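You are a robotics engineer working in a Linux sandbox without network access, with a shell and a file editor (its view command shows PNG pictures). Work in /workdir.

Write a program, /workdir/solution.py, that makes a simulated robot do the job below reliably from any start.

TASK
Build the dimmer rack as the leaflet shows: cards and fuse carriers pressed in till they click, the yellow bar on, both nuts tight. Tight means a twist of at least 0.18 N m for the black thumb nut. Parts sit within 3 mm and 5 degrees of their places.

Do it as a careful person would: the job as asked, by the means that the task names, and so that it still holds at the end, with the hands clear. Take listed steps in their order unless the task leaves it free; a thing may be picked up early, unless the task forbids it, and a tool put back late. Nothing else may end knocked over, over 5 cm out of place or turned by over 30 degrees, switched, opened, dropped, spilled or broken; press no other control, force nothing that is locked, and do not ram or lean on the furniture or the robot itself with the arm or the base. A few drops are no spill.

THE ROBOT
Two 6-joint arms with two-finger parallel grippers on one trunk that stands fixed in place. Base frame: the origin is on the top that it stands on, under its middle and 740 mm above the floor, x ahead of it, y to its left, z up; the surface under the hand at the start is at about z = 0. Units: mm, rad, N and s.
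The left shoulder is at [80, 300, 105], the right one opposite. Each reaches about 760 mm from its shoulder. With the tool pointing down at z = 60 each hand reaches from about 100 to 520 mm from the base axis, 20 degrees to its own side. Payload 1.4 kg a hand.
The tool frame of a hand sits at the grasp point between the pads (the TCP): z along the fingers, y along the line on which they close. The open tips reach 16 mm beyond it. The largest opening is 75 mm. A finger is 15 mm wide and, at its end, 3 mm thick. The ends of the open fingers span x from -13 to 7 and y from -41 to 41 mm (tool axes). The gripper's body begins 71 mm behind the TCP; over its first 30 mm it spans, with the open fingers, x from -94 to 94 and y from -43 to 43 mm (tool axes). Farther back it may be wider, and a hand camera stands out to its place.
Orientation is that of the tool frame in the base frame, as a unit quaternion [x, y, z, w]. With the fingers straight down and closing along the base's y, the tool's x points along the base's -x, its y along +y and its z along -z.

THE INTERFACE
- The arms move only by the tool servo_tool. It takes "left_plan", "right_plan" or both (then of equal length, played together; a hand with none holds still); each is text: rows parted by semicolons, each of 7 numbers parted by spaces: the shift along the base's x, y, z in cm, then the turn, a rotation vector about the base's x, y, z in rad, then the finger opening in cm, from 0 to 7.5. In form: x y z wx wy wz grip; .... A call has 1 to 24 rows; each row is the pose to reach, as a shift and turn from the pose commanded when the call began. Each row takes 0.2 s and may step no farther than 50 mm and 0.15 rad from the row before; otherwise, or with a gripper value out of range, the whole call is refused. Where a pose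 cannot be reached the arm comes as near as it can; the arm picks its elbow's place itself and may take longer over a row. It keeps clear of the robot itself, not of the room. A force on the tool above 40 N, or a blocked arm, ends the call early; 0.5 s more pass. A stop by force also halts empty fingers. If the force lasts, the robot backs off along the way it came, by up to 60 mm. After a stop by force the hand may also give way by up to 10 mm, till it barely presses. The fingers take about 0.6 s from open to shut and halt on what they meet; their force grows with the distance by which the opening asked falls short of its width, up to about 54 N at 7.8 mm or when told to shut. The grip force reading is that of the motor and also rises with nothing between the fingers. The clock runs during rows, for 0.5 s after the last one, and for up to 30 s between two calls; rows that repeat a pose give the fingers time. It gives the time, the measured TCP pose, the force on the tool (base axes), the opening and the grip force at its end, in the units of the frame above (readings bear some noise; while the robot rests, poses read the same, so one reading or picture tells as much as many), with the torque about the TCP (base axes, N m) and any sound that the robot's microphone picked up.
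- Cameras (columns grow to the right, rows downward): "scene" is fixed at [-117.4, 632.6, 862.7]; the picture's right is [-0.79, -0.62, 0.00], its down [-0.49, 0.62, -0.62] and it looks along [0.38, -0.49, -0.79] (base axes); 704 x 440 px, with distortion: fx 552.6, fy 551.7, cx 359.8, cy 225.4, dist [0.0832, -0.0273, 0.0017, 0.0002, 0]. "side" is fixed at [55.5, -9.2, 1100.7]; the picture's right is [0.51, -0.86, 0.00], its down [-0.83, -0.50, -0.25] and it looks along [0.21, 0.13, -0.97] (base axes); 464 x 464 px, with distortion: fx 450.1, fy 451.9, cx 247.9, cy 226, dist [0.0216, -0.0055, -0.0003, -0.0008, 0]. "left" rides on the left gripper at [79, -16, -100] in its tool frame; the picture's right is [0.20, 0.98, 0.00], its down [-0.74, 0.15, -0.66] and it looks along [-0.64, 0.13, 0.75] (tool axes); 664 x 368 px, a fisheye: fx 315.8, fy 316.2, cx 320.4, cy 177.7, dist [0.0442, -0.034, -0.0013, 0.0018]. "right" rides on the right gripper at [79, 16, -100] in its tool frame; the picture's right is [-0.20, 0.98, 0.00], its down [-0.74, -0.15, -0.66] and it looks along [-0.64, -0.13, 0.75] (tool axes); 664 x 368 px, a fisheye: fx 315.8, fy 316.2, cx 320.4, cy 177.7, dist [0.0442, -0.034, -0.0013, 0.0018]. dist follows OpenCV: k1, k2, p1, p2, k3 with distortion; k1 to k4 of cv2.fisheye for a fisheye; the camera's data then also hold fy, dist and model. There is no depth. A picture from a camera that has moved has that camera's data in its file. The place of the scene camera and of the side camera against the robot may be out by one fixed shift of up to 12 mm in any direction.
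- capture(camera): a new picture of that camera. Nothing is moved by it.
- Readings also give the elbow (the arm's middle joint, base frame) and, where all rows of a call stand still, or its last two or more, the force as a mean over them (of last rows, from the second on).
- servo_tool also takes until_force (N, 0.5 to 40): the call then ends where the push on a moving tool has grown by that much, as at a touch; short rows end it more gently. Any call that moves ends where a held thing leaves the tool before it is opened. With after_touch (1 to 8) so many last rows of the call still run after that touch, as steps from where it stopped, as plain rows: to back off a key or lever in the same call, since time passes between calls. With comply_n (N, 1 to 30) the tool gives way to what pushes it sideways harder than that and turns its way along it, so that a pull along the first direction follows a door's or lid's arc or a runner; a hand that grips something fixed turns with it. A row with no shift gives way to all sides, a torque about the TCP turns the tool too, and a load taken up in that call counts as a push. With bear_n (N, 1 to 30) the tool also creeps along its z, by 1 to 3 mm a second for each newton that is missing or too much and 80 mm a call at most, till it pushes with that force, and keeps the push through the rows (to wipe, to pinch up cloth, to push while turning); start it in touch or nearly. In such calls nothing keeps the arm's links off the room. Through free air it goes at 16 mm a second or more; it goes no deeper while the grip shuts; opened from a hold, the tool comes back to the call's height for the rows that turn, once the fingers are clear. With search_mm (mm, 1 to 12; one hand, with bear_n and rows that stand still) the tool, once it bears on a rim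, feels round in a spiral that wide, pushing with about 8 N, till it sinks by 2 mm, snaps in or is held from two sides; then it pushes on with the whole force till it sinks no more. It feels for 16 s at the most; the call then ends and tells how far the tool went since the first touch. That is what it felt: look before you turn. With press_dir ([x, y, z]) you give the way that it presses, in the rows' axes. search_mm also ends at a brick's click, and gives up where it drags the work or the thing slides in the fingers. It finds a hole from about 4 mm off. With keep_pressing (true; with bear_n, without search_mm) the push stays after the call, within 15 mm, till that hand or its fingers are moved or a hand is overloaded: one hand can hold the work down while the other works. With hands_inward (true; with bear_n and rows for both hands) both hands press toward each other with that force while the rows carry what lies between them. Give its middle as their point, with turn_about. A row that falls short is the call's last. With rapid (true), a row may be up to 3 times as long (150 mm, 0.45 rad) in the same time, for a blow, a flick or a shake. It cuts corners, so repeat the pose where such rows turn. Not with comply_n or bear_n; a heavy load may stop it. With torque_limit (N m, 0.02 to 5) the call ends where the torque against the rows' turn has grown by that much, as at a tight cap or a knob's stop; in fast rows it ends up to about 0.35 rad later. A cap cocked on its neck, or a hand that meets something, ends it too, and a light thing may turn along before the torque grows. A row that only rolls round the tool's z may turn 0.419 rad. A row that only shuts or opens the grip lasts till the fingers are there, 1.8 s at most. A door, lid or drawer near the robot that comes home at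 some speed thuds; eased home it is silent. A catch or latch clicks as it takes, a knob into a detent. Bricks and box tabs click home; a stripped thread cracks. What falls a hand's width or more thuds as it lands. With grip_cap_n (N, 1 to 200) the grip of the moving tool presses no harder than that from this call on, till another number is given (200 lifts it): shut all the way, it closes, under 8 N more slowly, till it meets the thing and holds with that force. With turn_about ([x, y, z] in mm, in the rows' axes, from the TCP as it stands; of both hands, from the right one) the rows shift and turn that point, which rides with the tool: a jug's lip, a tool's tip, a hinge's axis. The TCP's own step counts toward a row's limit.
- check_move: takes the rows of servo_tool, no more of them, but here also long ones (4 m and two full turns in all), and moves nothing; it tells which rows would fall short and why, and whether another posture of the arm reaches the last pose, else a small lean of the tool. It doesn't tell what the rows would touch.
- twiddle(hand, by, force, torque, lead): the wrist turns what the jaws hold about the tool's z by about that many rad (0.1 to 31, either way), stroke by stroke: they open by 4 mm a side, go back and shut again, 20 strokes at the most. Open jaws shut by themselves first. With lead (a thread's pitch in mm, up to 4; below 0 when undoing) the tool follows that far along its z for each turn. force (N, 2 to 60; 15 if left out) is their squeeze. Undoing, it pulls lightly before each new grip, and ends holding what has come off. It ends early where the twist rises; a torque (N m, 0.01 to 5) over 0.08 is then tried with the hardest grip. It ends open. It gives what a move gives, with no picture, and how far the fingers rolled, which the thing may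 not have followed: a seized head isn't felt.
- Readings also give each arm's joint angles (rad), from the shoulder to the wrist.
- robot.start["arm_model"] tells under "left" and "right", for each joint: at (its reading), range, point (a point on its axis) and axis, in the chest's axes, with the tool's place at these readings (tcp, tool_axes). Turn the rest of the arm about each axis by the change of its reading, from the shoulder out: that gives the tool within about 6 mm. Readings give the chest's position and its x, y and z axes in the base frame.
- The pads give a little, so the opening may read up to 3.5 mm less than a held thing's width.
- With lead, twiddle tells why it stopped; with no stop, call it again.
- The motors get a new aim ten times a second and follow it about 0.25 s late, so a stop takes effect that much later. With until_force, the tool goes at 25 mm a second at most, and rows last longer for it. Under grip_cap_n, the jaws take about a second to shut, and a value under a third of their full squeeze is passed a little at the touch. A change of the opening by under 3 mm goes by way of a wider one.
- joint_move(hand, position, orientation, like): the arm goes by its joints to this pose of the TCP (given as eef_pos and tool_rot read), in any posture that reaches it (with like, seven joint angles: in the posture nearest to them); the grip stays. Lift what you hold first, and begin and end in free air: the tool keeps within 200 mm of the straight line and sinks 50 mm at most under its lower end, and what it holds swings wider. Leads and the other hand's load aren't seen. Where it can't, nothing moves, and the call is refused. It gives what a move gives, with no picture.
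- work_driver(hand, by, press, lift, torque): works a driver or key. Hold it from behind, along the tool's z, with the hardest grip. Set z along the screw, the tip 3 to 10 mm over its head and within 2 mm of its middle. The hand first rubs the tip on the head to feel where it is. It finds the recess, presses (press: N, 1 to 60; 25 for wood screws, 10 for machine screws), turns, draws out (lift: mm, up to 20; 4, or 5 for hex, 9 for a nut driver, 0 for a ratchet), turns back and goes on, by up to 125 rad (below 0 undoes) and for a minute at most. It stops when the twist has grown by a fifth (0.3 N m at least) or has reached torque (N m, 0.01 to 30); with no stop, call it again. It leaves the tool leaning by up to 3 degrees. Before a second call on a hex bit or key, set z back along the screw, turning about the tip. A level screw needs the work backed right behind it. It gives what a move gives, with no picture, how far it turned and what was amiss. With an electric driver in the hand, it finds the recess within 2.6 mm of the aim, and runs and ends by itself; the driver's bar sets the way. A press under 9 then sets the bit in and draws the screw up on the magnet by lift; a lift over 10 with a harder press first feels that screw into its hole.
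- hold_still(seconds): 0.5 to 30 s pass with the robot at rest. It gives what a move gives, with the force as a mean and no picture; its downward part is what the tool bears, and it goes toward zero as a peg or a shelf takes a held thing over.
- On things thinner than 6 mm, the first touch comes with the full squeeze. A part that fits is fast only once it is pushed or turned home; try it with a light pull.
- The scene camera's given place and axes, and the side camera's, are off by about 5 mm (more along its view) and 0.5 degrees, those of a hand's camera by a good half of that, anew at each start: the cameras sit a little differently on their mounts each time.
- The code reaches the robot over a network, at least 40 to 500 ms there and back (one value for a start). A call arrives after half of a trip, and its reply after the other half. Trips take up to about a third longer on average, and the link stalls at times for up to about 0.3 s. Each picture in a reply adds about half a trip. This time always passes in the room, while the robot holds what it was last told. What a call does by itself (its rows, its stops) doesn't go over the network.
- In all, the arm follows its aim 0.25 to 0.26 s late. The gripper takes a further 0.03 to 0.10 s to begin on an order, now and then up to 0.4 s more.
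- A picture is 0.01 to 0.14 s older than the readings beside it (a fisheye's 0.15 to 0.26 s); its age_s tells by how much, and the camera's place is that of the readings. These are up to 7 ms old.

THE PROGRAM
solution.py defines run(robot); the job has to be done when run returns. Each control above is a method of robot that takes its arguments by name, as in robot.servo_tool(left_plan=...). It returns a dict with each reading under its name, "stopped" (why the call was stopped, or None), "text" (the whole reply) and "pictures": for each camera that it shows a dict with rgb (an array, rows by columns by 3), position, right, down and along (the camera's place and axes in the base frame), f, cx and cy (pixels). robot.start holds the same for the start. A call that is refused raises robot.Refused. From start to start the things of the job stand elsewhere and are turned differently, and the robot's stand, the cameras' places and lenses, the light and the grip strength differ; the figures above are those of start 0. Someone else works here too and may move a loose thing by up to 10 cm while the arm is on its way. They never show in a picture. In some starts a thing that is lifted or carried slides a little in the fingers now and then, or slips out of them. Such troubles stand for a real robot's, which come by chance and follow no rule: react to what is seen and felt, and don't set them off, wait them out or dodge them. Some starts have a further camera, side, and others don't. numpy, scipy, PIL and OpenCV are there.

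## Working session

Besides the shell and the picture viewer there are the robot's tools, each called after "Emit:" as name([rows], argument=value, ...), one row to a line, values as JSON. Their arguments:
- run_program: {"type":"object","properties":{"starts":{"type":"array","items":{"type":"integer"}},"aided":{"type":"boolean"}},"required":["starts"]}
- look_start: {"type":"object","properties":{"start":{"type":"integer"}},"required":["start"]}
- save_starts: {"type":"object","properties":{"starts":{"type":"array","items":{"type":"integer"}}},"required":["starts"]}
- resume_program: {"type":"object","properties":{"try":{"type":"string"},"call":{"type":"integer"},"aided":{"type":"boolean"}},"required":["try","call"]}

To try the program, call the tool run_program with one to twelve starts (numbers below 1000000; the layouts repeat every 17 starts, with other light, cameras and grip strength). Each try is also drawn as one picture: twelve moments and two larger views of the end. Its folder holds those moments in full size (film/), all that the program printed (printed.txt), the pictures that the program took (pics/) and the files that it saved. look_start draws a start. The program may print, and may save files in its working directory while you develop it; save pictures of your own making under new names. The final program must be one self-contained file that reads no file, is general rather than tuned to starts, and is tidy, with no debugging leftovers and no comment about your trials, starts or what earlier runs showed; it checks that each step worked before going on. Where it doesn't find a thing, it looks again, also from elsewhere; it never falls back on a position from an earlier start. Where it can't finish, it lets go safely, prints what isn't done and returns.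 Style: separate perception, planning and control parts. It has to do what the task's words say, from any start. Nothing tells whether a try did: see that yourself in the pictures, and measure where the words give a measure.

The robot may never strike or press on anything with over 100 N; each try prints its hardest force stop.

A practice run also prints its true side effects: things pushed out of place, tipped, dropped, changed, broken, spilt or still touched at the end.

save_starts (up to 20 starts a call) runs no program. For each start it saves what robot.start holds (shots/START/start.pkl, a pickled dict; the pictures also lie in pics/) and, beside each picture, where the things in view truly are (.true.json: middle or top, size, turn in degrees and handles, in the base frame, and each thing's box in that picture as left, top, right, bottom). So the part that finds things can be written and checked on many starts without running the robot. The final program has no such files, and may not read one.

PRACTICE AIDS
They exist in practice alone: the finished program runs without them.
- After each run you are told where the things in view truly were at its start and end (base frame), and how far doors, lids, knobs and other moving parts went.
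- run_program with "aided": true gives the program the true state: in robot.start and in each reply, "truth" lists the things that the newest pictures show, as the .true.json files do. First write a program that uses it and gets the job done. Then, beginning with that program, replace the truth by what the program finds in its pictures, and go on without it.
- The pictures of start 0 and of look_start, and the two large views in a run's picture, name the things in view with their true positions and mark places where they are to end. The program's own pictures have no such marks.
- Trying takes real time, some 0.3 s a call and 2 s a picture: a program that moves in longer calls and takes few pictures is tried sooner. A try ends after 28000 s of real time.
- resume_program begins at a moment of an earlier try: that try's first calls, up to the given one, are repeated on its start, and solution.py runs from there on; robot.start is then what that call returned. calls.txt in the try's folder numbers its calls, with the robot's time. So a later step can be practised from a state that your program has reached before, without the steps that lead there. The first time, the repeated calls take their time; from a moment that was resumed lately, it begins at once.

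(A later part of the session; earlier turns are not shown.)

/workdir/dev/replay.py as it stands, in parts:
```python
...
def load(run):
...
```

Emit:
run_program(starts=[103,105,109,110,112,104,116])

```text
start 103: the program ran to its end; ended at 1817 s after 707 calls; force stops 0; side effects: none; picture: runs/023_start103/film.png
truly, at the start (base frame, mm): locking bar middle [255.0, 67.0, 23.0], turned -90.0 degrees; power card middle [461.0, -130.0, 20.0], turned -157.0 degrees; triac card middle [306.0, 122.0, 52.0], turned 104.0 degrees; control card middle [441.0, -430.0, 58.0], turned 81.0 degrees; triac card middle [189.0, -405.0, 16.0], turned 29.0 degrees; triac card middle [210.0, -143.0, 30.0], turned -9.0 degrees; fuse carrier middle [209.0, -357.0, 8.0], turned 21.0 degrees; fuse carrier middle [288.0, -583.0, 20.0], turned 171.0 degrees; fuse carrier middle [211.0, -570.0, 20.0], turned 124.0 degrees; black thumb nut middle [270.0, -630.0, 8.0], turned 45.0 degrees; black thumb nut middle [316.0, -487.0, 16.0], turned -99.0 degrees; scrap tray middle [245.0, 495.0, 13.0], turned -92.0 degrees; red thumb nut middle [375.0, 572.0, 83.0], turned -90.0 degrees; clamp bar middle [375.0, 670.0, 70.0], turned -90.0 degrees; burnt module middle [375.0, 670.0, 59.0], turned -90.0 degrees; heater controller block middle [375.0, 670.0, 43.0], turned -90.0 degrees
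truly, at the end (base frame, mm): locking bar middle [305.0, -184.0, 108.0], turned -90.0 degrees; power card middle [350.0, -125.0, 72.0], turned -90.0 degrees; triac card middle [350.0, -215.0, 72.0], turned -90.0 degrees; control card middle [349.0, -184.0, 72.0], turned -90.0 degrees; triac card middle [350.0, -245.0, 72.0], turned -90.0 degrees; triac card middle [350.0, -154.0, 73.0], turned -90.0 degrees; fuse carrier middle [262.0, -234.0, 50.0], turned -79.0 degrees; fuse carrier middle [262.0, -184.0, 50.0], turned -135.0 degrees; fuse carrier middle [262.0, -134.0, 51.0], turned -101.0 degrees; black thumb nut middle [306.0, -80.0, 121.0], turned 124.0 degrees; black thumb nut middle [306.0, -288.0, 121.0], turned -163.0 degrees; dimmer rack case middle [324.0, -184.0, 66.0], turned -90.0 degrees; rack kitting board middle [375.0, -185.0, 22.0], turned -90.0 degrees
The rack is built.

start 105: the program ran to its end; ended at 1546 s after 713 calls; force stops 0; side effects: none; picture: runs/023_start105/film.png
truly, at the start (base frame, mm): locking bar middle [255.0, 318.0, 23.0], turned -89.0 degrees; power card middle [198.0, 279.0, 24.0], turned 134.0 degrees; triac card middle [412.0, 428.0, 30.0], turned -90.0 degrees; control card middle [162.0, -250.0, 9.0], turned -178.0 degrees; triac card middle [456.0, -98.0, 38.0], turned -80.0 degrees; triac card middle [208.0, 182.0, 25.0], turned -31.0 degrees; fuse carrier middle [221.0, -346.0, 20.0], turned 154.0 degrees; fuse carrier middle [282.0, -173.0, 28.0], turned 132.0 degrees; fuse carrier middle [333.0, -256.0, 28.0], turned -136.0 degrees; black thumb nut middle [400.0, -275.0, 16.0], turned -163.0 degrees; black thumb nut middle [441.0, -9.0, 16.0], turned 58.0 degrees; dimmer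 rack case middle [325.0, 65.0, 66.0], turned -90.0 degrees; rack kitting board middle [375.0, 65.0, 22.0], turned -90.0 degrees; leaflet middle [656.0, 150.0, 133.0], turned -93.0 degrees
truly, at the end (base frame, mm): locking bar middle [307.0, 65.0, 108.0], turned -90.0 degrees; power card middle [350.0, 125.0, 72.0], turned -90.0 degrees; triac card middle [350.0, 5.0, 72.0], turned -90.0 degrees; control card middle [350.0, 65.0, 72.0], turned -90.0 degrees; triac card middle [350.0, 95.0, 72.0], turned -90.0 degrees; triac card middle [350.0, 35.0, 72.0], turned -90.0 degrees; fuse carrier middle [262.0, 15.0, 50.0], turned -95.0 degrees; fuse carrier middle [262.0, 65.0, 50.0], turned 160.0 degrees; fuse carrier middle [263.0, 115.0, 50.0], turned -86.0 degrees; black thumb nut middle [307.0, 169.0, 121.0], turned -124.0 degrees; black thumb nut middle [306.0, -39.0, 121.0], turned 56.0 degrees
The rack is built.

start 109: the program ran to its end; ended at 1412 s after 670 calls; force stops 0; side effects: none; picture: runs/023_start109/film.png
truly, at the start (base frame, mm): locking bar middle [255.0, 367.0, 23.0], turned -89.0 degrees; power card middle [224.0, 210.0, 25.0], turned -5.0 degrees; triac card middle [370.0, 424.0, 60.0], turned -90.0 degrees; control card middle [441.0, -203.0, 16.0], turned -93.0 degrees; triac card middle [173.0, -58.0, 15.0], turned -21.0 degrees; triac card middle [498.0, 114.0, 19.0], turned 91.0 degrees; fuse carrier middle [320.0, -171.0, 28.0], turned 17.0 degrees; fuse carrier middle [461.0, -75.0, 28.0], turned -77.0 degrees; fuse carrier middle [375.0, -250.0, 28.0], turned -112.0 degrees; black thumb nut middle [320.0, -229.0, 16.0], turned -55.0 degrees; black thumb nut middle [314.0, -47.0, 16.0],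 turned 68.0 degrees; dimmer rack case middle [325.0, 115.0, 66.0], turned -90.0 degrees; rack kitting board middle [375.0, 115.0, 22.0], turned -90.0 degrees; leaflet middle [641.0, 69.0, 133.0], turned -90.0 degrees
truly, at the end (base frame, mm): locking bar middle [306.0, 115.0, 108.0], turned 90.0 degrees; power card middle [350.0, 175.0, 72.0], turned -90.0 degrees; triac card middle [350.0, 145.0, 72.0], turned -90.0 degrees; control card middle [350.0, 115.0, 72.0], turned -90.0 degrees; triac card middle [350.0, 85.0, 72.0], turned -90.0 degrees; triac card middle [350.0, 55.0, 72.0], turned -90.0 degrees; fuse carrier middle [262.0, 115.0, 50.0], turned 19.0 degrees; fuse carrier middle [262.0, 65.0, 50.0], turned -36.0 degrees; fuse carrier middle [262.0, 165.0, 50.0], turned -59.0 degrees; black thumb nut middle [306.0, 11.0, 121.0], turned -39.0 degrees; black thumb nut middle [306.0, 219.0, 121.0], turned 71.0 degrees; dimmer rack case middle [324.0, 115.0, 66.0], turned -90.0 degrees
The rack is built.

start 110: the program ran to its end; ended at 1765 s after 791 calls; force stops 0; side effects: none; picture: runs/023_start110/film.png
truly, at the start (base frame, mm): locking bar middle [205.0, 367.0, 23.0], turned -90.0 degrees; power card middle [385.0, 304.0, 58.0], turned 126.0 degrees; triac card middle [267.0, 493.0, 19.0], turned -65.0 degrees; control card middle [139.0, -147.0, 14.0], turned 6.0 degrees; triac card middle [447.0, 26.0, 16.0], turned 169.0 degrees; triac card middle [164.0, 449.0, 28.0], turned -10.0 degrees; fuse carrier middle [253.0, -298.0, 20.0], turned 83.0 degrees; fuse carrier middle [149.0, -46.0, 8.0], turned -96.0 degrees; fuse carrier middle [203.0, -136.0, 29.0], turned -148.0 degrees; black thumb nut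 middle [104.0, 12.0, 8.0], turned -100.0 degrees; black thumb nut middle [96.0, -45.0, 8.0], turned -146.0 degrees; dimmer rack case middle [275.0, 115.0, 66.0], turned -90.0 degrees; rack kitting board middle [325.0, 115.0, 22.0], turned -90.0 degrees; leaflet middle [625.0, 155.0, 133.0], turned -90.0 degrees
truly, at the end (base frame, mm): locking bar middle [256.0, 116.0, 108.0], turned 90.0 degrees; power card middle [300.0, 175.0, 72.0], turned -90.0 degrees; triac card middle [300.0, 85.0, 72.0], turned -90.0 degrees; control card middle [300.0, 116.0, 73.0], turned -90.0 degrees; triac card middle [300.0, 145.0, 72.0], turned -90.0 degrees; triac card middle [300.0, 55.0, 72.0], turned -90.0 degrees; fuse carrier middle [213.0, 165.0, 50.0], turned -180.0 degrees; fuse carrier middle [213.0, 65.0, 51.0], turned -121.0 degrees; fuse carrier middle [213.0, 115.0, 50.0], turned 26.0 degrees; black thumb nut middle [257.0, 11.0, 121.0], turned -104.0 degrees; black thumb nut middle [256.0, 219.0, 121.0], turned -97.0 degrees; dimmer rack case middle [275.0, 116.0, 66.0], turned -90.0 degrees
The rack is built.

start 112: the program ran to its end; ended at 1588 s after 734 calls; force stops 0; side effects: none; picture: runs/023_start112/film.png
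truly, at the start (base frame, mm): locking bar middle [258.0, 268.0, 23.0], turned -88.0 degrees; power card middle [210.0, 183.0, 19.0], turned 12.0 degrees; triac card middle [446.0, 421.0, 17.0], turned -127.0 degrees; control card middle [197.0, -286.0, 25.0], turned -1.0 degrees; triac card middle [192.0, -110.0, 20.0], turned 63.0 degrees; triac card middle [497.0, 113.0, 20.0], turned 7.0 degrees; fuse carrier middle [228.0, -407.0, 20.0], turned 110.0 degrees; fuse carrier middle [447.0, -172.0, 28.0], turned 128.0 degrees; black thumb nut middle [172.0, 17.0, 8.0], turned 145.0 degrees; black thumb nut middle [299.0, -228.0, 16.0], turned 110.0 degrees; dimmer rack case middle [325.0, 15.0, 66.0], turned -90.0 degrees; rack kitting board middle [375.0, 15.0, 22.0], turned -90.0 degrees; leaflet middle [644.0, 29.0, 133.0], turned -90.0 degrees; scrap tray middle [245.0, 695.0, 13.0], turned -92.0 degrees
truly, at the end (base frame, mm): locking bar middle [306.0, 15.0, 108.0], turned -90.0 degrees; power card middle [350.0, 75.0, 72.0], turned -90.0 degrees; triac card middle [351.0, -15.0, 73.0], turned -90.0 degrees; control card middle [351.0, 15.0, 72.0], turned -90.0 degrees; triac card middle [350.0, 45.0, 72.0], turned -90.0 degrees; triac card middle [351.0, -45.0, 73.0], turned -90.0 degrees; fuse carrier middle [263.0, 65.0, 50.0], turned -121.0 degrees; fuse carrier middle [263.0, -35.0, 50.0], turned 151.0 degrees; fuse carrier middle [263.0, 15.0, 50.0], turned -161.0 degrees; black thumb nut middle [307.0, 119.0, 121.0], turned 114.0 degrees; black thumb nut middle [307.0, -89.0, 121.0], turned 166.0 degrees
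The rack is built.

start 104: the program ran to its end; ended at 1383 s after 648 calls; force stops 0; side effects: none; picture: runs/023_start104/film.png
truly, at the start (base frame, mm): locking bar middle [255.0, 267.0, 23.0], turned -90.0 degrees; power card middle [216.0, 77.0, 31.0], turned -22.0 degrees; triac card middle [407.0, 346.0, 37.0], turned -85.0 degrees; control card middle [207.0, -129.0, 18.0], turned 16.0 degrees; triac card middle [472.0, -183.0, 20.0], turned -164.0 degrees; triac card middle [516.0, 230.0, 19.0], turned 129.0 degrees; fuse carrier middle [285.0, -377.0, 20.0], turned 73.0 degrees; fuse carrier middle [290.0, -426.0, 20.0], turned 15.0 degrees; fuse carrier middle [341.0, -385.0, 20.0], turned -118.0 degrees; black thumb nut middle [454.0, 105.0, 16.0], turned -25.0 degrees; black thumb nut middle [287.0, -139.0, 16.0], turned 27.0 degrees; dimmer rack case middle [325.0, 15.0, 66.0], turned -90.0 degrees; rack kitting board middle [375.0, 15.0, 22.0], turned -90.0 degrees; leaflet middle [668.0, 88.0, 133.0], turned -86.0 degrees; scrap tray middle [245.0, 695.0, 13.0], turned -92.0 degrees
truly, at the end (base frame, mm): locking bar middle [306.0, 16.0, 108.0], turned -90.0 degrees; power card middle [350.0, 75.0, 72.0], turned -90.0 degrees; triac card middle [350.0, 45.0, 72.0], turned -90.0 degrees; control card middle [350.0, 15.0, 72.0], turned -90.0 degrees; triac card middle [350.0, -15.0, 73.0], turned -90.0 degrees; triac card middle [350.0, -45.0, 72.0], turned -90.0 degrees; fuse carrier middle [263.0, 65.0, 50.0], turned 148.0 degrees; fuse carrier middle [263.0, 15.0, 50.0], turned 132.0 degrees; fuse carrier middle [263.0, -35.0, 50.0], turned -8.0 degrees; black thumb nut middle [307.0, 119.0, 121.0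], turned -123.0 degrees; black thumb nut middle [306.0, -89.0, 121.0], turned -36.0 degrees
The rack is built.

start 116: the program ran to its end; ended at 2003 s after 885 calls; force stops 0; side effects: none; picture: runs/023_start116/film.png
truly, at the start (base frame, mm): locking bar middle [205.0, 217.0, 23.0], turned -90.0 degrees; power card middle [302.0, 285.0, 34.0], turned -168.0 degrees; triac card middle [107.0, 190.0, 61.0], turned -136.0 degrees; control card middle [415.0, -320.0, 16.0], turned -16.0 degrees; triac card middle [320.0, -226.0, 60.0], turned -90.0 degrees; triac card middle [452.0, -7.0, 19.0], turned 95.0 degrees; fuse carrier middle [114.0, -74.0, 20.0], turned 43.0 degrees; fuse carrier middle [315.0, -343.0, 28.0], turned -21.0 degrees; fuse carrier middle [126.0, -212.0, 20.0], turned 148.0 degrees; black thumb nut middle [164.0, -343.0, 11.0], turned -42.0 degrees; black thumb nut middle [179.0, -215.0, 16.0], turned -143.0 degrees; dimmer rack case middle [275.0, -35.0, 66.0], turned -90.0 degrees; rack kitting board middle [325.0, -35.0, 22.0], turned -90.0 degrees; leaflet middle [609.0, -54.0, 133.0], turned -86.0 degrees; scrap tray middle [195.0, 645.0, 13.0], turned -92.0 degrees
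truly, at the end (base frame, mm): locking bar middle [258.0, -35.0, 108.0], turned -90.0 degrees; power card middle [300.0, 25.0, 72.0], turned -90.0 degrees; triac card middle [300.0, -95.0, 72.0], turned -90.0 degrees; control card middle [300.0, -35.0, 72.0], turned -90.0 degrees; triac card middle [300.0, -5.0, 72.0], turned -90.0 degrees; triac card middle [300.0, -65.0, 72.0], turned -90.0 degrees; fuse carrier middle [213.0, -34.0, 50.0], turned 46.0 degrees; fuse carrier middle [213.0, 16.0, 51.0], turned 58.0 degrees; fuse carrier middle [213.0, -84.0, 50.0], turned -134.0 degrees; black thumb nut middle [256.0, -139.0, 121.0], turned 170.0 degrees; black thumb nut middle [257.0, 69.0, 121.0], turned 171.0 degrees
The rack is built.
```

View /workdir/runs/023_start116/film.png

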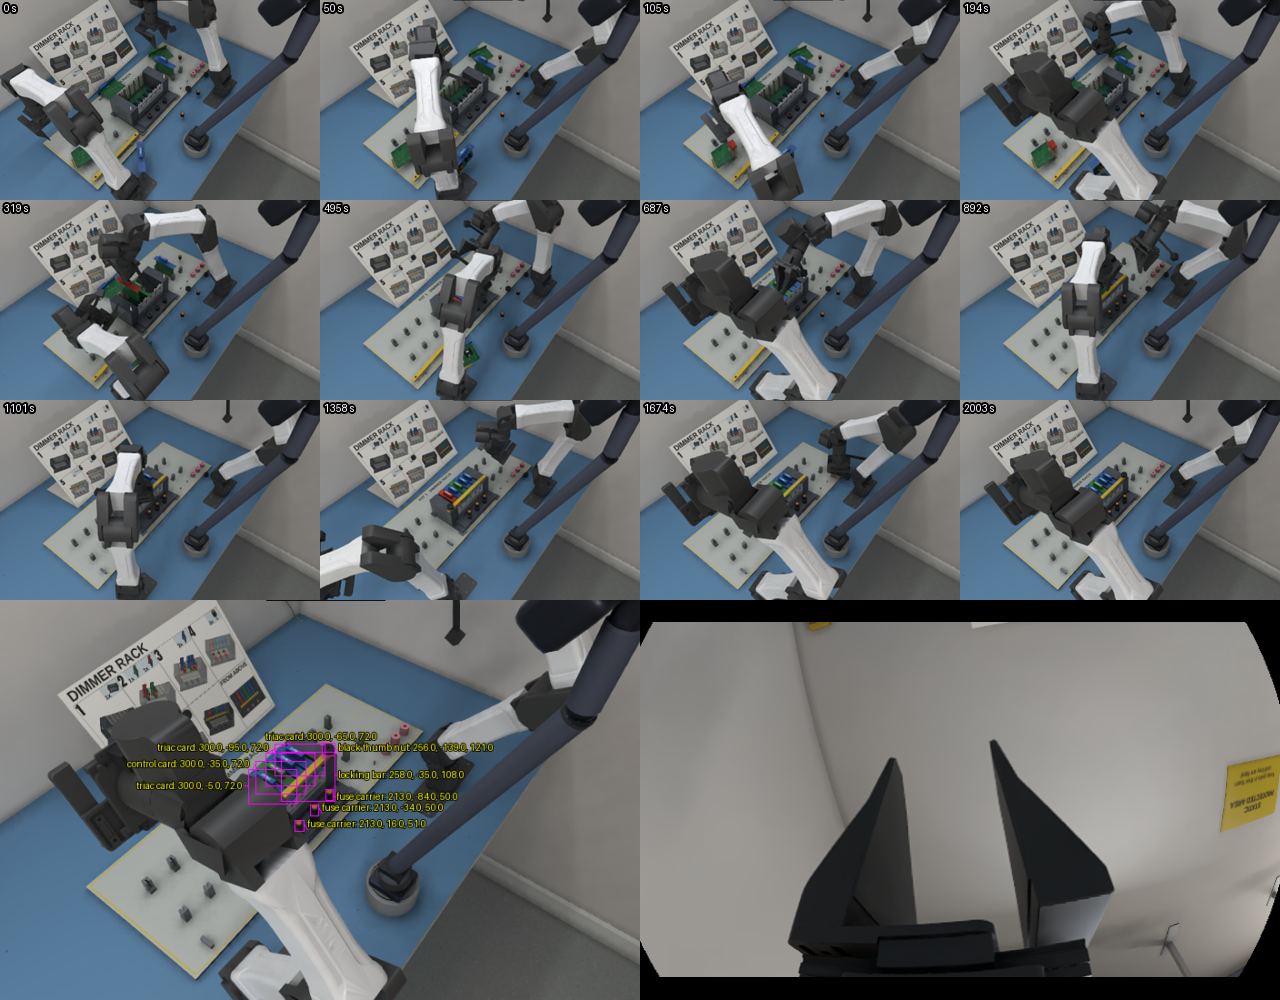

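```bash
cd /workdir; for d in runs/023_*; do echo $d; cat $d/printed.txt | cut -c1-200 | head -20; ls $d; done 2>&1 | head -80; sed -n 1,5p runs/023_start116/calls.txt | cut -c1-200
```

```text
runs/023_start103
The rack is built.
calls.txt
film
film.png
pics
printed.txt
solution.py
runs/023_start104
The rack is built.
calls.txt
film
film.png
pics
printed.txt
solution.py
runs/023_start105
The rack is built.
calls.txt
film
film.png
pics
printed.txt
solution.py
runs/023_start109
The rack is built.
calls.txt
film
film.png
pics
printed.txt
solution.py
runs/023_start110
The rack is built.
calls.txt
film
film.png
pics
printed.txt
solution.py
runs/023_start112
The rack is built.
calls.txt
film
film.png
pics
printed.txt
solution.py
runs/023_start116
The rack is built.
calls.txt
film
film.png
pics
printed.txt
solution.py
1 3.0 s servo_tool
2 6.4 s servo_tool
3 11.9 s servo_tool
4 12.7 s servo_tool
5 12.8 s capture
```

```bash
cd /workdir; ls runs/023_start116/pics | wc -l; ls runs/023_start116/film; du -sh runs; df -h . | tail -1
```

```text
470
00_0s.png
01_50s.png
02_105s.png
03_194s.png
04_319s.png
05_495s.png
06_687s.png
07_892s.png
08_1101s.png
09_1358s.png
10_1674s.png
11_2003s.png
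6.6G	runs
/dev/vda        252G  8.4G   73G  11% /
```

```bash
cd /workdir && cat src/k_job.py
```

```text
# =====================================================================================
# The job, part 4: what comes next
# =====================================================================================


class Job(Fitter):
    def unfinished(self, places):
        return [place for place in places if not any(part.place is place and part.fast for part in self.scene.parts)]

    def held(self):
        return [arm.load for arm in self.arms.values() if arm.load]

    def blockers(self, place):
        """The lying parts that another one would meet on its way into a place."""
        way = apply(moved(place.T, np.outer(np.linspace(0, place.leeway.rise, 4), EZ)), OUTLINES[place.kind])
        return [part for part in self.scene.lying() if part.body.distance(apply(inv(part.T), way), 5.0).min() < 1]

    def route_aside(self, part):
        return self.route_for(part, next(place for place in self.unfinished(PLACES) if place.kind == part.kind), True)

    def best_route(self, parts, places):
        """The cheapest route of any of the parts to the first of the free places that has a good one."""
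        routes = []
        for place in places:
            if not self.blockers(place):
                routes += filter(None, [self.route_for(part, place) for part in parts if part.kind == place.kind])
            if any(route.cost < DEAD_END for route in routes):
                break
        return min(routes, key=lambda route: route.cost, default=None)

    def follow(self, route):
        """Does the first step of a route."""
        if not route:
            raise Trouble("there is no way on for a part")
        log('  route', route.part.kind, self.scene.middle_of(route.part), 'held' if route.picks is None else 'pick' + ' cramped' * (route.picks.leeway.play < 16), route.hand, route.action, route.place.name, 'cost %.1f' % route.cost, describe(route.grips, route.grip), route.action == 'pass' and describe(route.grips, route.take), route.tool[:3, 3])  # DEV
        (self.pick if route.picks else {"pass": self.pass_over, "lay": self.lay, "fit": self.fit}[route.action])(route)

    def make_room(self, wanted, places):
        """Takes up a part that is in the way, or drags one that can't be taken up. Tells whether there was any."""
        scene = self.scene
        hindrances = sum([scene.lying_on(part) for part in wanted] + [self.blockers(place) for place in places], [])
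        spots = np.array([scene.middle_of(part) for part in wanted] + [place.T[:3, 3] for place in places])
        away = {part: part.body.distance(apply(inv(part.T), spots), 80.0).min() for part in scene.lying()}
        neighbours = [part for part in sorted(away, key=away.get) if away[part] < 80 and not part.set_aside]
        for part in dict.fromkeys(hindrances + wanted + neighbours):
            if not scene.lying_on(part):
                route = self.route_aside(part)
                if route and (part in hindrances or part not in wanted):
                    self.follow(route)
                    return True
                drag = not route and part.drags < 3 and plan_drag(scene.models, part, scene.things([part]))
                if drag:
                    log('  drag', part.kind, scene.middle_of(part), drag[0], drag[1][:3, 2], drag[2])  # DEV
                    self.drag(part, *drag)
                    return True
        return False

    def fetch(self, places):
        """Takes up a part for one of these places, or does what has to be done before that."""
        scene, kinds = self.scene, [place.kind for place in places]
        wanted = [part for part in scene.lying() if part.kind in kinds]
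        route = self.best_route([part for part in wanted if not scene.lying_on(part)], places)
        missing = [kind for kind in kinds if scene.missing()[kind]]
        if route and route.cost < DEAD_END:
            self.follow(route)
        elif missing:
            self.search(missing[0])
        elif not self.make_room(wanted, places):
            route = self.best_route(wanted, places)
            if not route:
                raise Trouble("no %s can be taken up" % kinds[0], self.scene.middle_of(wanted[0]))
            self.follow(route)

    def advance(self, places):
        """Does the next thing that brings a part nearer to one of these places."""
        held = self.held()
        for part in [] if held else self.scene.lying():
            part.place = next((place for place in places
                               if place.kind == part.kind and place.holds(part.T) and not part.stuck), None)
        started = [part for part in self.scene.parts if part.place in places]
        if held:
            self.follow(not held[0].unsure and self.best_route(held, places) or self.route_aside(held[0]))
        elif started:
            (self.screw if started[0].kind == "nut" else self.press_home)(started[0])
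        else:
            self.fetch(places)

    def attempt(self, action, *arguments):
        """Does something. If that goes wrong, or its sums don't work out, it looks at what has happened.
        Tells whether it has worked."""
        try:
            action(*arguments)
            return True
        except (Trouble, ValueError, IndexError) as trouble:
            log('TROUBLE', trouble, '' if isinstance(trouble, Trouble) else traceback.format_exc())  # DEV
            self.scene.unseen = []
            if getattr(trouble, "near", None) is not None and action != self.review:
                self.attempt(self.review, trouble.near)
            return False

    def finish(self, step):
        """Works at the places of one step till they are done, or till too much has gone wrong. Tells which."""
        turns, troubles = 10 + 24 * len(step), 10 + 5 * len(step)
        while self.unfinished(step) and turns and troubles:
            checkpoint(self, self.unfinished(step)[0])  # DEV
            turns, troubles = turns - 1, troubles - (not self.attempt(self.advance, self.unfinished(step)))
        return not self.unfinished(step)

    def wind_up(self):
        """Lays aside whatever is still held, draws the arms back and tells how far the job has got."""
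        for _ in range(6):
            if self.held():
                self.attempt(lambda: self.follow(self.route_aside(self.held()[0])))
        for arm in self.arms.values():
            any(self.attempt(self.park, arm) for _ in range(3))
        undone = [place.name for place in self.unfinished(PLACES)]
        print("Not done: " + ", ".join(undone) if undone else "The rack is built.")

    def build(self):
        if any(self.attempt(self.survey) for _ in range(2)):
            for kind in KIT:
                if self.scene.missing()[kind]:
                    self.attempt(self.search, kind)
            for step in STEPS:
                if not self.finish(step):
                    break
        self.wind_up()


def run(robot):
    Job(robot).build()
```

Emit:
run_program(starts=[102,106,107,108,111,113,114,115,117,118])

```text
start 102: the program ran to its end; ended at 1548 s after 683 calls; force stops 0; side effects: none; picture: runs/024_start102/film.png
truly, at the start (base frame, mm): locking bar middle [255.0, 367.0, 23.0], turned -90.0 degrees; power card middle [370.0, 364.0, 60.0], turned -90.0 degrees; triac card middle [365.0, 481.0, 20.0], turned 151.0 degrees; control card middle [348.0, -69.0, 36.0], turned -154.0 degrees; triac card middle [231.0, -231.0, 28.0], turned 7.0 degrees; triac card middle [414.0, 314.0, 43.0], turned 90.0 degrees; fuse carrier middle [179.0, 76.0, 20.0], turned 116.0 degrees; fuse carrier middle [158.0, -37.0, 20.0], turned 29.0 degrees; fuse carrier middle [232.0, -84.0, 16.0], turned 90.0 degrees; black thumb nut middle [252.0, -341.0, 8.0], turned -17.0 degrees; black thumb nut middle [470.0, 109.0, 16.0], turned 91.0 degrees; dimmer rack case middle [325.0, 115.0, 66.0], turned -90.0 degrees; rack kitting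 board middle [375.0, 115.0, 22.0], turned -90.0 degrees; leaflet middle [660.0, 159.0, 133.0], turned -96.0 degrees
truly, at the end (base frame, mm): locking bar middle [307.0, 116.0, 108.0], turned 90.0 degrees; power card middle [350.0, 175.0, 72.0], turned -90.0 degrees; triac card middle [351.0, 85.0, 72.0], turned -90.0 degrees; control card middle [350.0, 115.0, 72.0], turned -90.0 degrees; triac card middle [350.0, 145.0, 72.0], turned -90.0 degrees; triac card middle [350.0, 55.0, 72.0], turned -90.0 degrees; fuse carrier middle [263.0, 165.0, 50.0], turned -180.0 degrees; fuse carrier middle [263.0, 115.0, 50.0], turned 23.0 degrees; fuse carrier middle [263.0, 65.0, 50.0], turned -80.0 degrees; black thumb nut middle [307.0, 11.0, 121.0], turned -5.0 degrees; black thumb nut middle [307.0, 219.0, 121.0], turned 71.0 degrees; dimmer rack case middle [325.0, 115.0, 66.0], turned -90.0 degrees
The rack is built.

start 106: the program ran to its end; ended at 1599 s after 705 calls; force stops 0; side effects: none; picture: runs/024_start106/film.png
truly, at the start (base frame, mm): locking bar middle [255.0, 267.0, 23.0], turned -90.0 degrees; power card middle [143.0, 151.0, 12.0], turned 152.0 degrees; triac card middle [373.0, 364.0, 20.0], turned 145.0 degrees; control card middle [244.0, -359.0, 28.0], turned 42.0 degrees; triac card middle [320.0, -158.0, 39.0], turned -93.0 degrees; triac card middle [452.0, 337.0, 34.0], turned -1.0 degrees; fuse carrier middle [473.0, -68.0, 28.0], turned 173.0 degrees; fuse carrier middle [148.0, -286.0, 8.0], turned -113.0 degrees; fuse carrier middle [195.0, -214.0, 20.0], turned 90.0 degrees; black thumb nut middle [358.0, -299.0, 16.0], turned -55.0 degrees; black thumb nut middle [183.0, -59.0, 8.0], turned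 43.0 degrees; dimmer rack case middle [325.0, 15.0, 66.0], turned -90.0 degrees; rack kitting board middle [375.0, 15.0, 22.0], turned -90.0 degrees; leaflet middle [652.0, -45.0, 133.0], turned -93.0 degrees; scrap tray middle [245.0, 695.0, 13.0], turned -92.0 degrees
truly, at the end (base frame, mm): locking bar middle [307.0, 16.0, 108.0], turned -90.0 degrees; power card middle [350.0, 75.0, 72.0], turned -90.0 degrees; triac card middle [350.0, -15.0, 72.0], turned -90.0 degrees; control card middle [350.0, 15.0, 72.0], turned -90.0 degrees; triac card middle [350.0, -45.0, 73.0], turned -90.0 degrees; triac card middle [350.0, 45.0, 72.0], turned -90.0 degrees; fuse carrier middle [262.0, 15.0, 50.0], turned -175.0 degrees; fuse carrier middle [262.0, -35.0, 50.0], turned -87.0 degrees; fuse carrier middle [263.0, 65.0, 50.0], turned 166.0 degrees; black thumb nut middle [306.0, -89.0, 121.0], turned -28.0 degrees; black thumb nut middle [307.0, 119.0, 121.0], turned 56.0 degrees
The rack is built.

start 107: the program ran to its end; ended at 1556 s after 668 calls; force stops 0; side effects: none; picture: runs/024_start107/film.png
truly, at the start (base frame, mm): locking bar middle [255.0, 367.0, 23.0], turned -90.0 degrees; power card middle [377.0, 400.0, 35.0], turned -99.0 degrees; triac card middle [344.0, 473.0, 20.0], turned -82.0 degrees; control card middle [419.0, -65.0, 44.0], turned -100.0 degrees; triac card middle [175.0, -78.0, 15.0], turned 46.0 degrees; triac card middle [370.0, 304.0, 60.0], turned -90.0 degrees; fuse carrier middle [214.0, 71.0, 20.0], turned -80.0 degrees; fuse carrier middle [195.0, -277.0, 20.0], turned -143.0 degrees; fuse carrier middle [352.0, -33.0, 16.0], turned -132.0 degrees; black thumb nut middle [437.0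, -190.0, 16.0], turned -26.0 degrees; black thumb nut middle [376.0, -214.0, 16.0], turned -10.0 degrees; dimmer rack case middle [325.0, 115.0, 66.0], turned -90.0 degrees; rack kitting board middle [375.0, 115.0, 22.0], turned -90.0 degrees; leaflet middle [661.0, 44.0, 133.0], turned -86.0 degrees
truly, at the end (base frame, mm): locking bar middle [307.0, 115.0, 108.0], turned 90.0 degrees; power card middle [350.0, 175.0, 72.0], turned -90.0 degrees; triac card middle [350.0, 55.0, 72.0], turned -90.0 degrees; control card middle [350.0, 115.0, 72.0], turned -90.0 degrees; triac card middle [350.0, 85.0, 72.0], turned -90.0 degrees; triac card middle [350.0, 145.0, 72.0], turned -90.0 degrees; fuse carrier middle [263.0, 165.0, 50.0], turned -45.0 degrees; fuse carrier middle [263.0, 115.0, 50.0], turned -146.0 degrees; fuse carrier middle [263.0, 65.0, 50.0], turned -57.0 degrees; black thumb nut middle [307.0, 11.0, 121.0], turned -25.0 degrees; black thumb nut middle [307.0, 219.0, 121.0], turned 100.0 degrees; dimmer rack case middle [325.0, 115.0, 66.0], turned -90.0 degrees
The rack is built.

start 108: the program ran to its end; ended at 1516 s after 701 calls; force stops 0; side effects: none; picture: runs/024_start108/film.png
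truly, at the start (base frame, mm): locking bar middle [255.0, 267.0, 23.0], turned -90.0 degrees; power card middle [512.0, 242.0, 22.0], turned 173.0 degrees; triac card middle [356.0, 319.0, 47.0], turned 117.0 degrees; control card middle [129.0, -75.0, 9.0], turned -122.0 degrees; triac card middle [274.0, -180.0, 58.0], turned -74.0 degrees; triac card middle [438.0, 342.0, 38.0], turned -153.0 degrees; fuse carrier middle [310.0, -260.0, 28.0], turned 104.0 degrees; fuse carrier middle [171.0, -239.0, 20.0], turned -4.0 degrees; fuse carrier middle [439.0, -124.0, 28.0], turned 177.0 degrees; black thumb nut middle [218.0, -242.0, 11.0], turned 179.0 degrees; black thumb nut middle [307.0, -372.0, 11.0], turned -168.0 degrees; dimmer rack case middle [325.0, 15.0, 66.0], turned -90.0 degrees; rack kitting board middle [375.0, 15.0, 22.0], turned -90.0 degrees; leaflet middle [654.0, 33.0, 133.0], turned -94.0 degrees; scrap tray middle [245.0, 695.0, 13.0], turned -92.0 degrees
truly, at the end (base frame, mm): locking bar middle [306.0, 15.0, 108.0], turned -90.0 degrees; power card middle [350.0, 75.0, 72.0], turned -90.0 degrees; triac card middle [350.0, -45.0, 72.0], turned -90.0 degrees; control card middle [350.0, 15.0, 72.0], turned -90.0 degrees; triac card middle [350.0, 45.0, 72.0], turned -90.0 degrees; triac card middle [350.0, -15.0, 72.0], turned -90.0 degrees; fuse carrier middle [262.0, 65.0, 50.0], turned 106.0 degrees; fuse carrier middle [262.0, 15.0, 50.0], turned 93.0 degrees; fuse carrier middle [262.0, -35.0, 50.0], turned 64.0 degrees; black thumb nut middle [306.0, 119.0, 121.0], turned 135.0 degrees; black thumb nut middle [306.0, -89.0, 121.0], turned -9.0 degrees
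The rack is built.

start 111: the program ran to its end; ended at 1597 s after 701 calls; force stops 0; side effects: none; picture: runs/024_start111/film.png
truly, at the start (base frame, mm): locking bar middle [255.0, 167.0, 23.0], turned -90.0 degrees; power card middle [127.0, 129.0, 12.0], turned -129.0 degrees; triac card middle [354.0, 228.0, 40.0], turned -165.0 degrees; control card middle [451.0, -331.0, 35.0], turned 15.0 degrees; triac card middle [228.0, -184.0, 35.0], turned 46.0 degrees; triac card middle [238.0, -37.0, 39.0], turned 3.0 degrees; fuse carrier middle [298.0, -332.0, 28.0], turned 89.0 degrees; fuse carrier middle [361.0, -428.0, 28.0], turned -138.0 degrees; fuse carrier middle [402.0, -264.0, 28.0], turned -166.0 degrees; black thumb nut middle [422.0, -410.0, 16.0], turned -120.0 degrees; black thumb nut middle [471.0, -139.0, 16.0], turned 24.0 degrees; dimmer rack case middle [325.0, -85.0, 66.0], turned -90.0 degrees; rack kitting board middle [375.0, -85.0, 22.0], turned -90.0 degrees; leaflet middle [658.0, -115.0, 133.0], turned -85.0 degrees; scrap tray middle [245.0, 595.0, 13.0], turned -92.0 degrees; red thumb nut middle [375.0, 672.0, 83.0], turned -90.0 degrees
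truly, at the end (base frame, mm): locking bar middle [307.0, -85.0, 108.0], turned -91.0 degrees; power card middle [350.0, -25.0, 72.0], turned -90.0 degrees; triac card middle [350.0, -55.0, 72.0], turned -90.0 degrees; control card middle [350.0, -85.0, 73.0], turned -90.0 degrees; triac card middle [350.0, -145.0, 73.0], turned -90.0 degrees; triac card middle [350.0, -115.0, 72.0], turned -90.0 degrees; fuse carrier middle [262.0, -135.0, 50.0], turned -173.0 degrees; fuse carrier middle [263.0, -35.0, 50.0], turned -23.0 degrees; fuse carrier middle [262.0, -85.0, 50.0], turned -50.0 degrees; black thumb nut middle [307.0, 19.0, 121.0], turned -70.0 degrees; black thumb nut middle [306.0, -189.0, 121.0], turned -11.0 degrees
The rack is built.

start 113: the program ran to its end; ended at 1566 s after 712 calls; force stops 0; side effects: none; picture: runs/024_start113/film.png
truly, at the start (base frame, mm): locking bar middle [255.0, 67.0, 23.0], turned -90.0 degrees; power card middle [141.0, 141.0, 12.0], turned 111.0 degrees; triac card middle [226.0, -28.0, 25.0], turned -11.0 degrees; control card middle [146.0, -242.0, 9.0], turned -156.0 degrees; triac card middle [504.0, -360.0, 20.0], turned -22.0 degrees; triac card middle [370.0, 4.0, 60.0], turned -90.0 degrees; fuse carrier middle [274.0, -621.0, 20.0], turned 110.0 degrees; fuse carrier middle [285.0, -340.0, 28.0], turned -126.0 degrees; fuse carrier middle [176.0, -358.0, 20.0], turned -104.0 degrees; black thumb nut middle [468.0, -454.0, 16.0], turned 82.0 degrees; black thumb nut middle [350.0, -360.0, 16.0], turned -143.0 degrees; dimmer rack case middle [325.0, -185.0, 66.0], turned -90.0 degrees; rack kitting board middle [375.0, -185.0, 22.0], turned -90.0 degrees; scrap tray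 middle [245.0, 495.0, 13.0], turned -92.0 degrees; red thumb nut middle [375.0, 572.0, 83.0], turned -90.0 degrees; leaflet middle [668.0, -153.0, 133.0], turned -87.0 degrees
truly, at the end (base frame, mm): locking bar middle [306.0, -184.0, 108.0], turned -90.0 degrees; power card middle [350.0, -125.0, 72.0], turned -90.0 degrees; triac card middle [350.0, -215.0, 73.0], turned -90.0 degrees; control card middle [350.0, -185.0, 72.0], turned -90.0 degrees; triac card middle [350.0, -245.0, 72.0], turned -90.0 degrees; triac card middle [350.0, -155.0, 72.0], turned -90.0 degrees; fuse carrier middle [262.0, -134.0, 50.0], turned -115.0 degrees; fuse carrier middle [262.0, -184.0, 51.0], turned 48.0 degrees; fuse carrier middle [262.0, -234.0, 50.0], turned 140.0 degrees; black thumb nut middle [306.0, -80.0, 121.0], turned 143.0 degrees; black thumb nut middle [306.0, -288.0, 121.0], turned -145.0 degrees; dimmer rack case middle [324.0, -185.0, 66.0], turned -90.0 degrees
The rack is built.

start 114: the program ran to its end; ended at 1542 s after 697 calls; force stops 0; side effects: none; picture: runs/024_start114/film.png
truly, at the start (base frame, mm): locking bar middle [255.0, 267.0, 23.0], turned -90.0 degrees; power card middle [370.0, 264.0, 60.0], turned -90.0 degrees; triac card middle [478.0, 283.0, 20.0], turned 116.0 degrees; control card middle [472.0, -180.0, 16.0], turned -160.0 degrees; triac card middle [125.0, -65.0, 12.0], turned -179.0 degrees; triac card middle [333.0, 410.0, 17.0], turned -76.0 degrees; fuse carrier middle [248.0, -413.0, 20.0], turned 162.0 degrees; fuse carrier middle [330.0, -216.0, 28.0], turned -139.0 degrees; fuse carrier middle [365.0, -133.0, 28.0], turned 110.0 degrees; black thumb nut middle [159.0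, -250.0, 8.0], turned -143.0 degrees; black thumb nut middle [401.0, -342.0, 16.0], turned 81.0 degrees; dimmer rack case middle [325.0, 15.0, 66.0], turned -90.0 degrees; rack kitting board middle [375.0, 15.0, 22.0], turned -90.0 degrees; leaflet middle [667.0, 21.0, 133.0], turned -88.0 degrees; scrap tray middle [245.0, 695.0, 13.0], turned -92.0 degrees
truly, at the end (base frame, mm): locking bar middle [307.0, 16.0, 108.0], turned -90.0 degrees; power card middle [350.0, 75.0, 72.0], turned -90.0 degrees; triac card middle [350.0, -45.0, 72.0], turned -90.0 degrees; control card middle [350.0, 15.0, 72.0], turned -90.0 degrees; triac card middle [350.0, 45.0, 72.0], turned -90.0 degrees; triac card middle [350.0, -15.0, 72.0], turned -90.0 degrees; fuse carrier middle [263.0, 66.0, 50.0], turned -88.0 degrees; fuse carrier middle [262.0, -34.0, 50.0], turned -107.0 degrees; fuse carrier middle [262.0, 16.0, 50.0], turned -2.0 degrees; black thumb nut middle [306.0, -88.0, 121.0], turned -79.0 degrees; black thumb nut middle [307.0, 119.0, 121.0], turned -169.0 degrees
The rack is built.

start 115: the program ran to its end; ended at 1645 s after 756 calls; force stops 0; side effects: none; picture: runs/024_start115/film.png
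truly, at the start (base frame, mm): locking bar middle [255.0, 167.0, 23.0], turned -90.0 degrees; power card middle [354.0, 119.0, 34.0], turned -11.0 degrees; triac card middle [358.0, 294.0, 11.0], turned -109.0 degrees; control card middle [369.0, -382.0, 16.0], turned -127.0 degrees; triac card middle [370.0, -276.0, 60.0], turned -90.0 degrees; triac card middle [169.0, -13.0, 12.0], turned -93.0 degrees; fuse carrier middle [168.0, -465.0, 20.0], turned 32.0 degrees; fuse carrier middle [271.0, -467.0, 11.0], turned -20.0 degrees; fuse carrier middle [207.0, -227.0, 20.0], turned -123.0 degrees; black thumb nut middle [114.0, -214.0, 8.0], turned 6.0 degrees; black thumb nut middle [237.0, -409.0, 16.0], turned 174.0 degrees; dimmer rack case middle [325.0, -85.0, 66.0], turned -90.0 degrees; rack kitting board middle [375.0, -85.0, 22.0], turned -90.0 degrees; leaflet middle [654.0, -128.0, 133.0], turned -92.0 degrees; scrap tray middle [245.0, 595.0, 13.0], turned -92.0 degrees; red thumb nut middle [375.0, 672.0, 83.0], turned -90.0 degrees
truly, at the end (base frame, mm): locking bar middle [307.0, -85.0, 108.0], turned -90.0 degrees; power card middle [350.0, -25.0, 72.0], turned -90.0 degrees; triac card middle [350.0, -145.0, 72.0], turned -90.0 degrees; control card middle [351.0, -85.0, 72.0], turned -90.0 degrees; triac card middle [350.0, -55.0, 72.0], turned -90.0 degrees; triac card middle [350.0, -115.0, 72.0], turned -90.0 degrees; fuse carrier middle [263.0, -34.0, 50.0], turned 176.0 degrees; fuse carrier middle [263.0, -134.0, 50.0], turned 90.0 degrees; fuse carrier middle [263.0, -84.0, 50.0], turned -50.0 degrees; black thumb nut middle [307.0, 19.0, 121.0], turned -101.0 degrees; black thumb nut middle [306.0, -189.0, 121.0], turned -143.0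 degrees; dimmer rack case middle [325.0, -85.0, 66.0], turned -90.0 degrees
The rack is built.

start 117: the program ran to its end; ended at 1647 s after 754 calls; force stops 0; side effects: none; picture: runs/024_start117/film.png
truly, at the start (base frame, mm): locking bar middle [255.0, 267.0, 23.0], turned -90.0 degrees; power card middle [456.0, 211.0, 42.0], turned -153.0 degrees; triac card middle [450.0, 259.0, 43.0], turned 44.0 degrees; control card middle [449.0, -212.0, 37.0], turned 169.0 degrees; triac card middle [317.0, -471.0, 12.0], turned -67.0 degrees; triac card middle [412.0, 379.0, 27.0], turned -91.0 degrees; fuse carrier middle [230.0, -209.0, 28.0], turned -18.0 degrees; fuse carrier middle [174.0, -296.0, 20.0], turned -114.0 degrees; fuse carrier middle [178.0, -119.0, 20.0], turned -30.0 degrees; black thumb nut middle [465.0, -47.0, 16.0], turned 71.0 degrees; black thumb nut middle [384.0, -328.0, 16.0], turned -141.0 degrees; dimmer rack case middle [325.0, 15.0, 66.0], turned -90.0 degrees; rack kitting board middle [375.0, 15.0, 22.0], turned -90.0 degrees; leaflet middle [669.0, -93.0, 133.0], turned -87.0 degrees; scrap tray middle [245.0, 695.0, 13.0], turned -92.0 degrees
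truly, at the end (base frame, mm): locking bar middle [306.0, 16.0, 108.0], turned -90.0 degrees; power card middle [350.0, 75.0, 72.0], turned -90.0 degrees; triac card middle [350.0, 45.0, 72.0], turned -90.0 degrees; control card middle [350.0, 15.0, 72.0], turned -90.0 degrees; triac card middle [350.0, -45.0, 72.0], turned -90.0 degrees; triac card middle [350.0, -15.0, 72.0], turned -90.0 degrees; fuse carrier middle [262.0, 16.0, 50.0], turned 30.0 degrees; fuse carrier middle [262.0, -34.0, 50.0], turned 73.0 degrees; fuse carrier middle [262.0, 66.0, 51.0], turned -35.0 degrees; black thumb nut middle [306.0, -89.0, 121.0], turned 65.0 degrees; black thumb nut middle [307.0, 119.0, 121.0], turned -174.0 degrees
The rack is built.

start 118: the program ran to its end; ended at 1503 s after 681 calls; force stops 0; side effects: none; picture: runs/024_start118/film.png
truly, at the start (base frame, mm): locking bar middle [255.0, 317.0, 23.0], turned -90.0 degrees; power card middle [370.0, 314.0, 60.0], turned -90.0 degrees; triac card middle [416.0, 405.0, 37.0], turned -91.0 degrees; control card middle [384.0, -77.0, 56.0], turned -90.0 degrees; triac card middle [398.0, -203.0, 36.0], turned -158.0 degrees; triac card middle [422.0, 255.0, 48.0], turned 167.0 degrees; fuse carrier middle [242.0, -128.0, 28.0], turned -74.0 degrees; fuse carrier middle [207.0, -232.0, 20.0], turned -172.0 degrees; fuse carrier middle [199.0, -67.0, 20.0], turned -86.0 degrees; black thumb nut middle [346.0, -292.0, 16.0], turned -99.0 degrees; black thumb nut middle [225.0, -327.0, 9.0], turned -152.0 degrees; dimmer rack case middle [325.0, 65.0, 66.0], turned -90.0 degrees; rack kitting board middle [375.0, 65.0, 22.0], turned -90.0 degrees; leaflet middle [652.0, 21.0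, 133.0], turned -90.0 degrees
truly, at the end (base frame, mm): locking bar middle [305.0, 66.0, 108.0], turned 90.0 degrees; power card middle [350.0, 125.0, 72.0], turned -90.0 degrees; triac card middle [350.0, 35.0, 72.0], turned -90.0 degrees; control card middle [350.0, 65.0, 72.0], turned -90.0 degrees; triac card middle [350.0, 95.0, 72.0], turned -90.0 degrees; triac card middle [350.0, 5.0, 72.0], turned -90.0 degrees; fuse carrier middle [262.0, 65.0, 50.0], turned -44.0 degrees; fuse carrier middle [262.0, 15.0, 50.0], turned -97.0 degrees; fuse carrier middle [262.0, 115.0, 50.0], turned -92.0 degrees; black thumb nut middle [306.0, -39.0, 121.0], turned -53.0 degrees; black thumb nut middle [307.0, 169.0, 121.0], turned 19.0 degrees
The rack is built.
```

```bash
cd /workdir; grep -n -i "bar" src/b_shapes.py src/e_scene.py src/f_plan*.py src/j_fit.py | cut -c1-190 | head -50; python3 - <<'E'
import json,glob
f=sorted(glob.glob('shots/0/pics/*scene*.true.json'))[0]
d=json.load(open(f))
it=d if isinstance(d,list) else d.get('things',d)
for t in it:
    if 'bar' in json.dumps(t) or 'nut' in json.dumps(t): print(json.dumps(t)[:600])
E
```

```text
src/b_shapes.py:194:    "bar": Body([box((-7, 7), (-118, 118), (0, 10), YELLOW)]
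src/b_shapes.py:198:KIT = {"control card": 1, "power card": 1, "triac card": 3, "bar": 1, "fuse carrier": 3, "nut": 2}
src/f_plan2.py:36:    if kind == "bar":
src/f_plan2.py:57:        turns = {"bar": 2, "fuse carrier": 24, "nut": 24}.get(kind, 1)
src/f_plan2.py:240:                 "fuse carrier": (90,), "nut": (0,), "bar": (0,)}
src/j_fit.py:23:        ends = np.array([(0.0, y, top) for _, y in STUDS] if self.kind == "bar" else [(0.0, 0.0, top)])
src/j_fit.py:43:         [Place("the bar", "bar", (STUDS[0][0], 0, RACK_TOP), STUD_TOP - RACK_TOP, 0.0)],
src/j_fit.py:75:            arm.stir(tool_at(place.rim), 5.0, radius, 1 / STUDS[0][1] if place.kind == "bar" else 0.0)
src/j_fit.py:93:        for force in PRESS_FORCES[:1 if part.kind == "bar" else None]:
src/j_fit.py:130:        part.fast = (part.clicked or part.kind == "bar") and above < 2.5
src/j_fit.py:159:        """Turns a gripped nut along some tool poses. Tells whether it has met the bar."""
{"name": "locking bar", "centre": [255.0, 367.0, 23.0], "size": [236.0, 14.0, 10.0], "yaw": -90.0, "tilt": 0, "foot_top_z": [18.0, 28.0], "box": [226, 276, 332, 383]}
{"name": "black thumb nut", "centre": [252.0, -341.0, 8.0], "size": [26.0, 26.0, 15.0], "yaw": -17.0, "tilt": 0, "foot_top_z": [0.0, 15.0], "box": [492, 107, 503, 118]}
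{"name": "black thumb nut", "centre": [470.0, 109.0, 16.0], "size": [26.0, 26.0, 15.0], "yaw": 91.0, "tilt": 0, "foot_top_z": [8.0, 23.0]}
```

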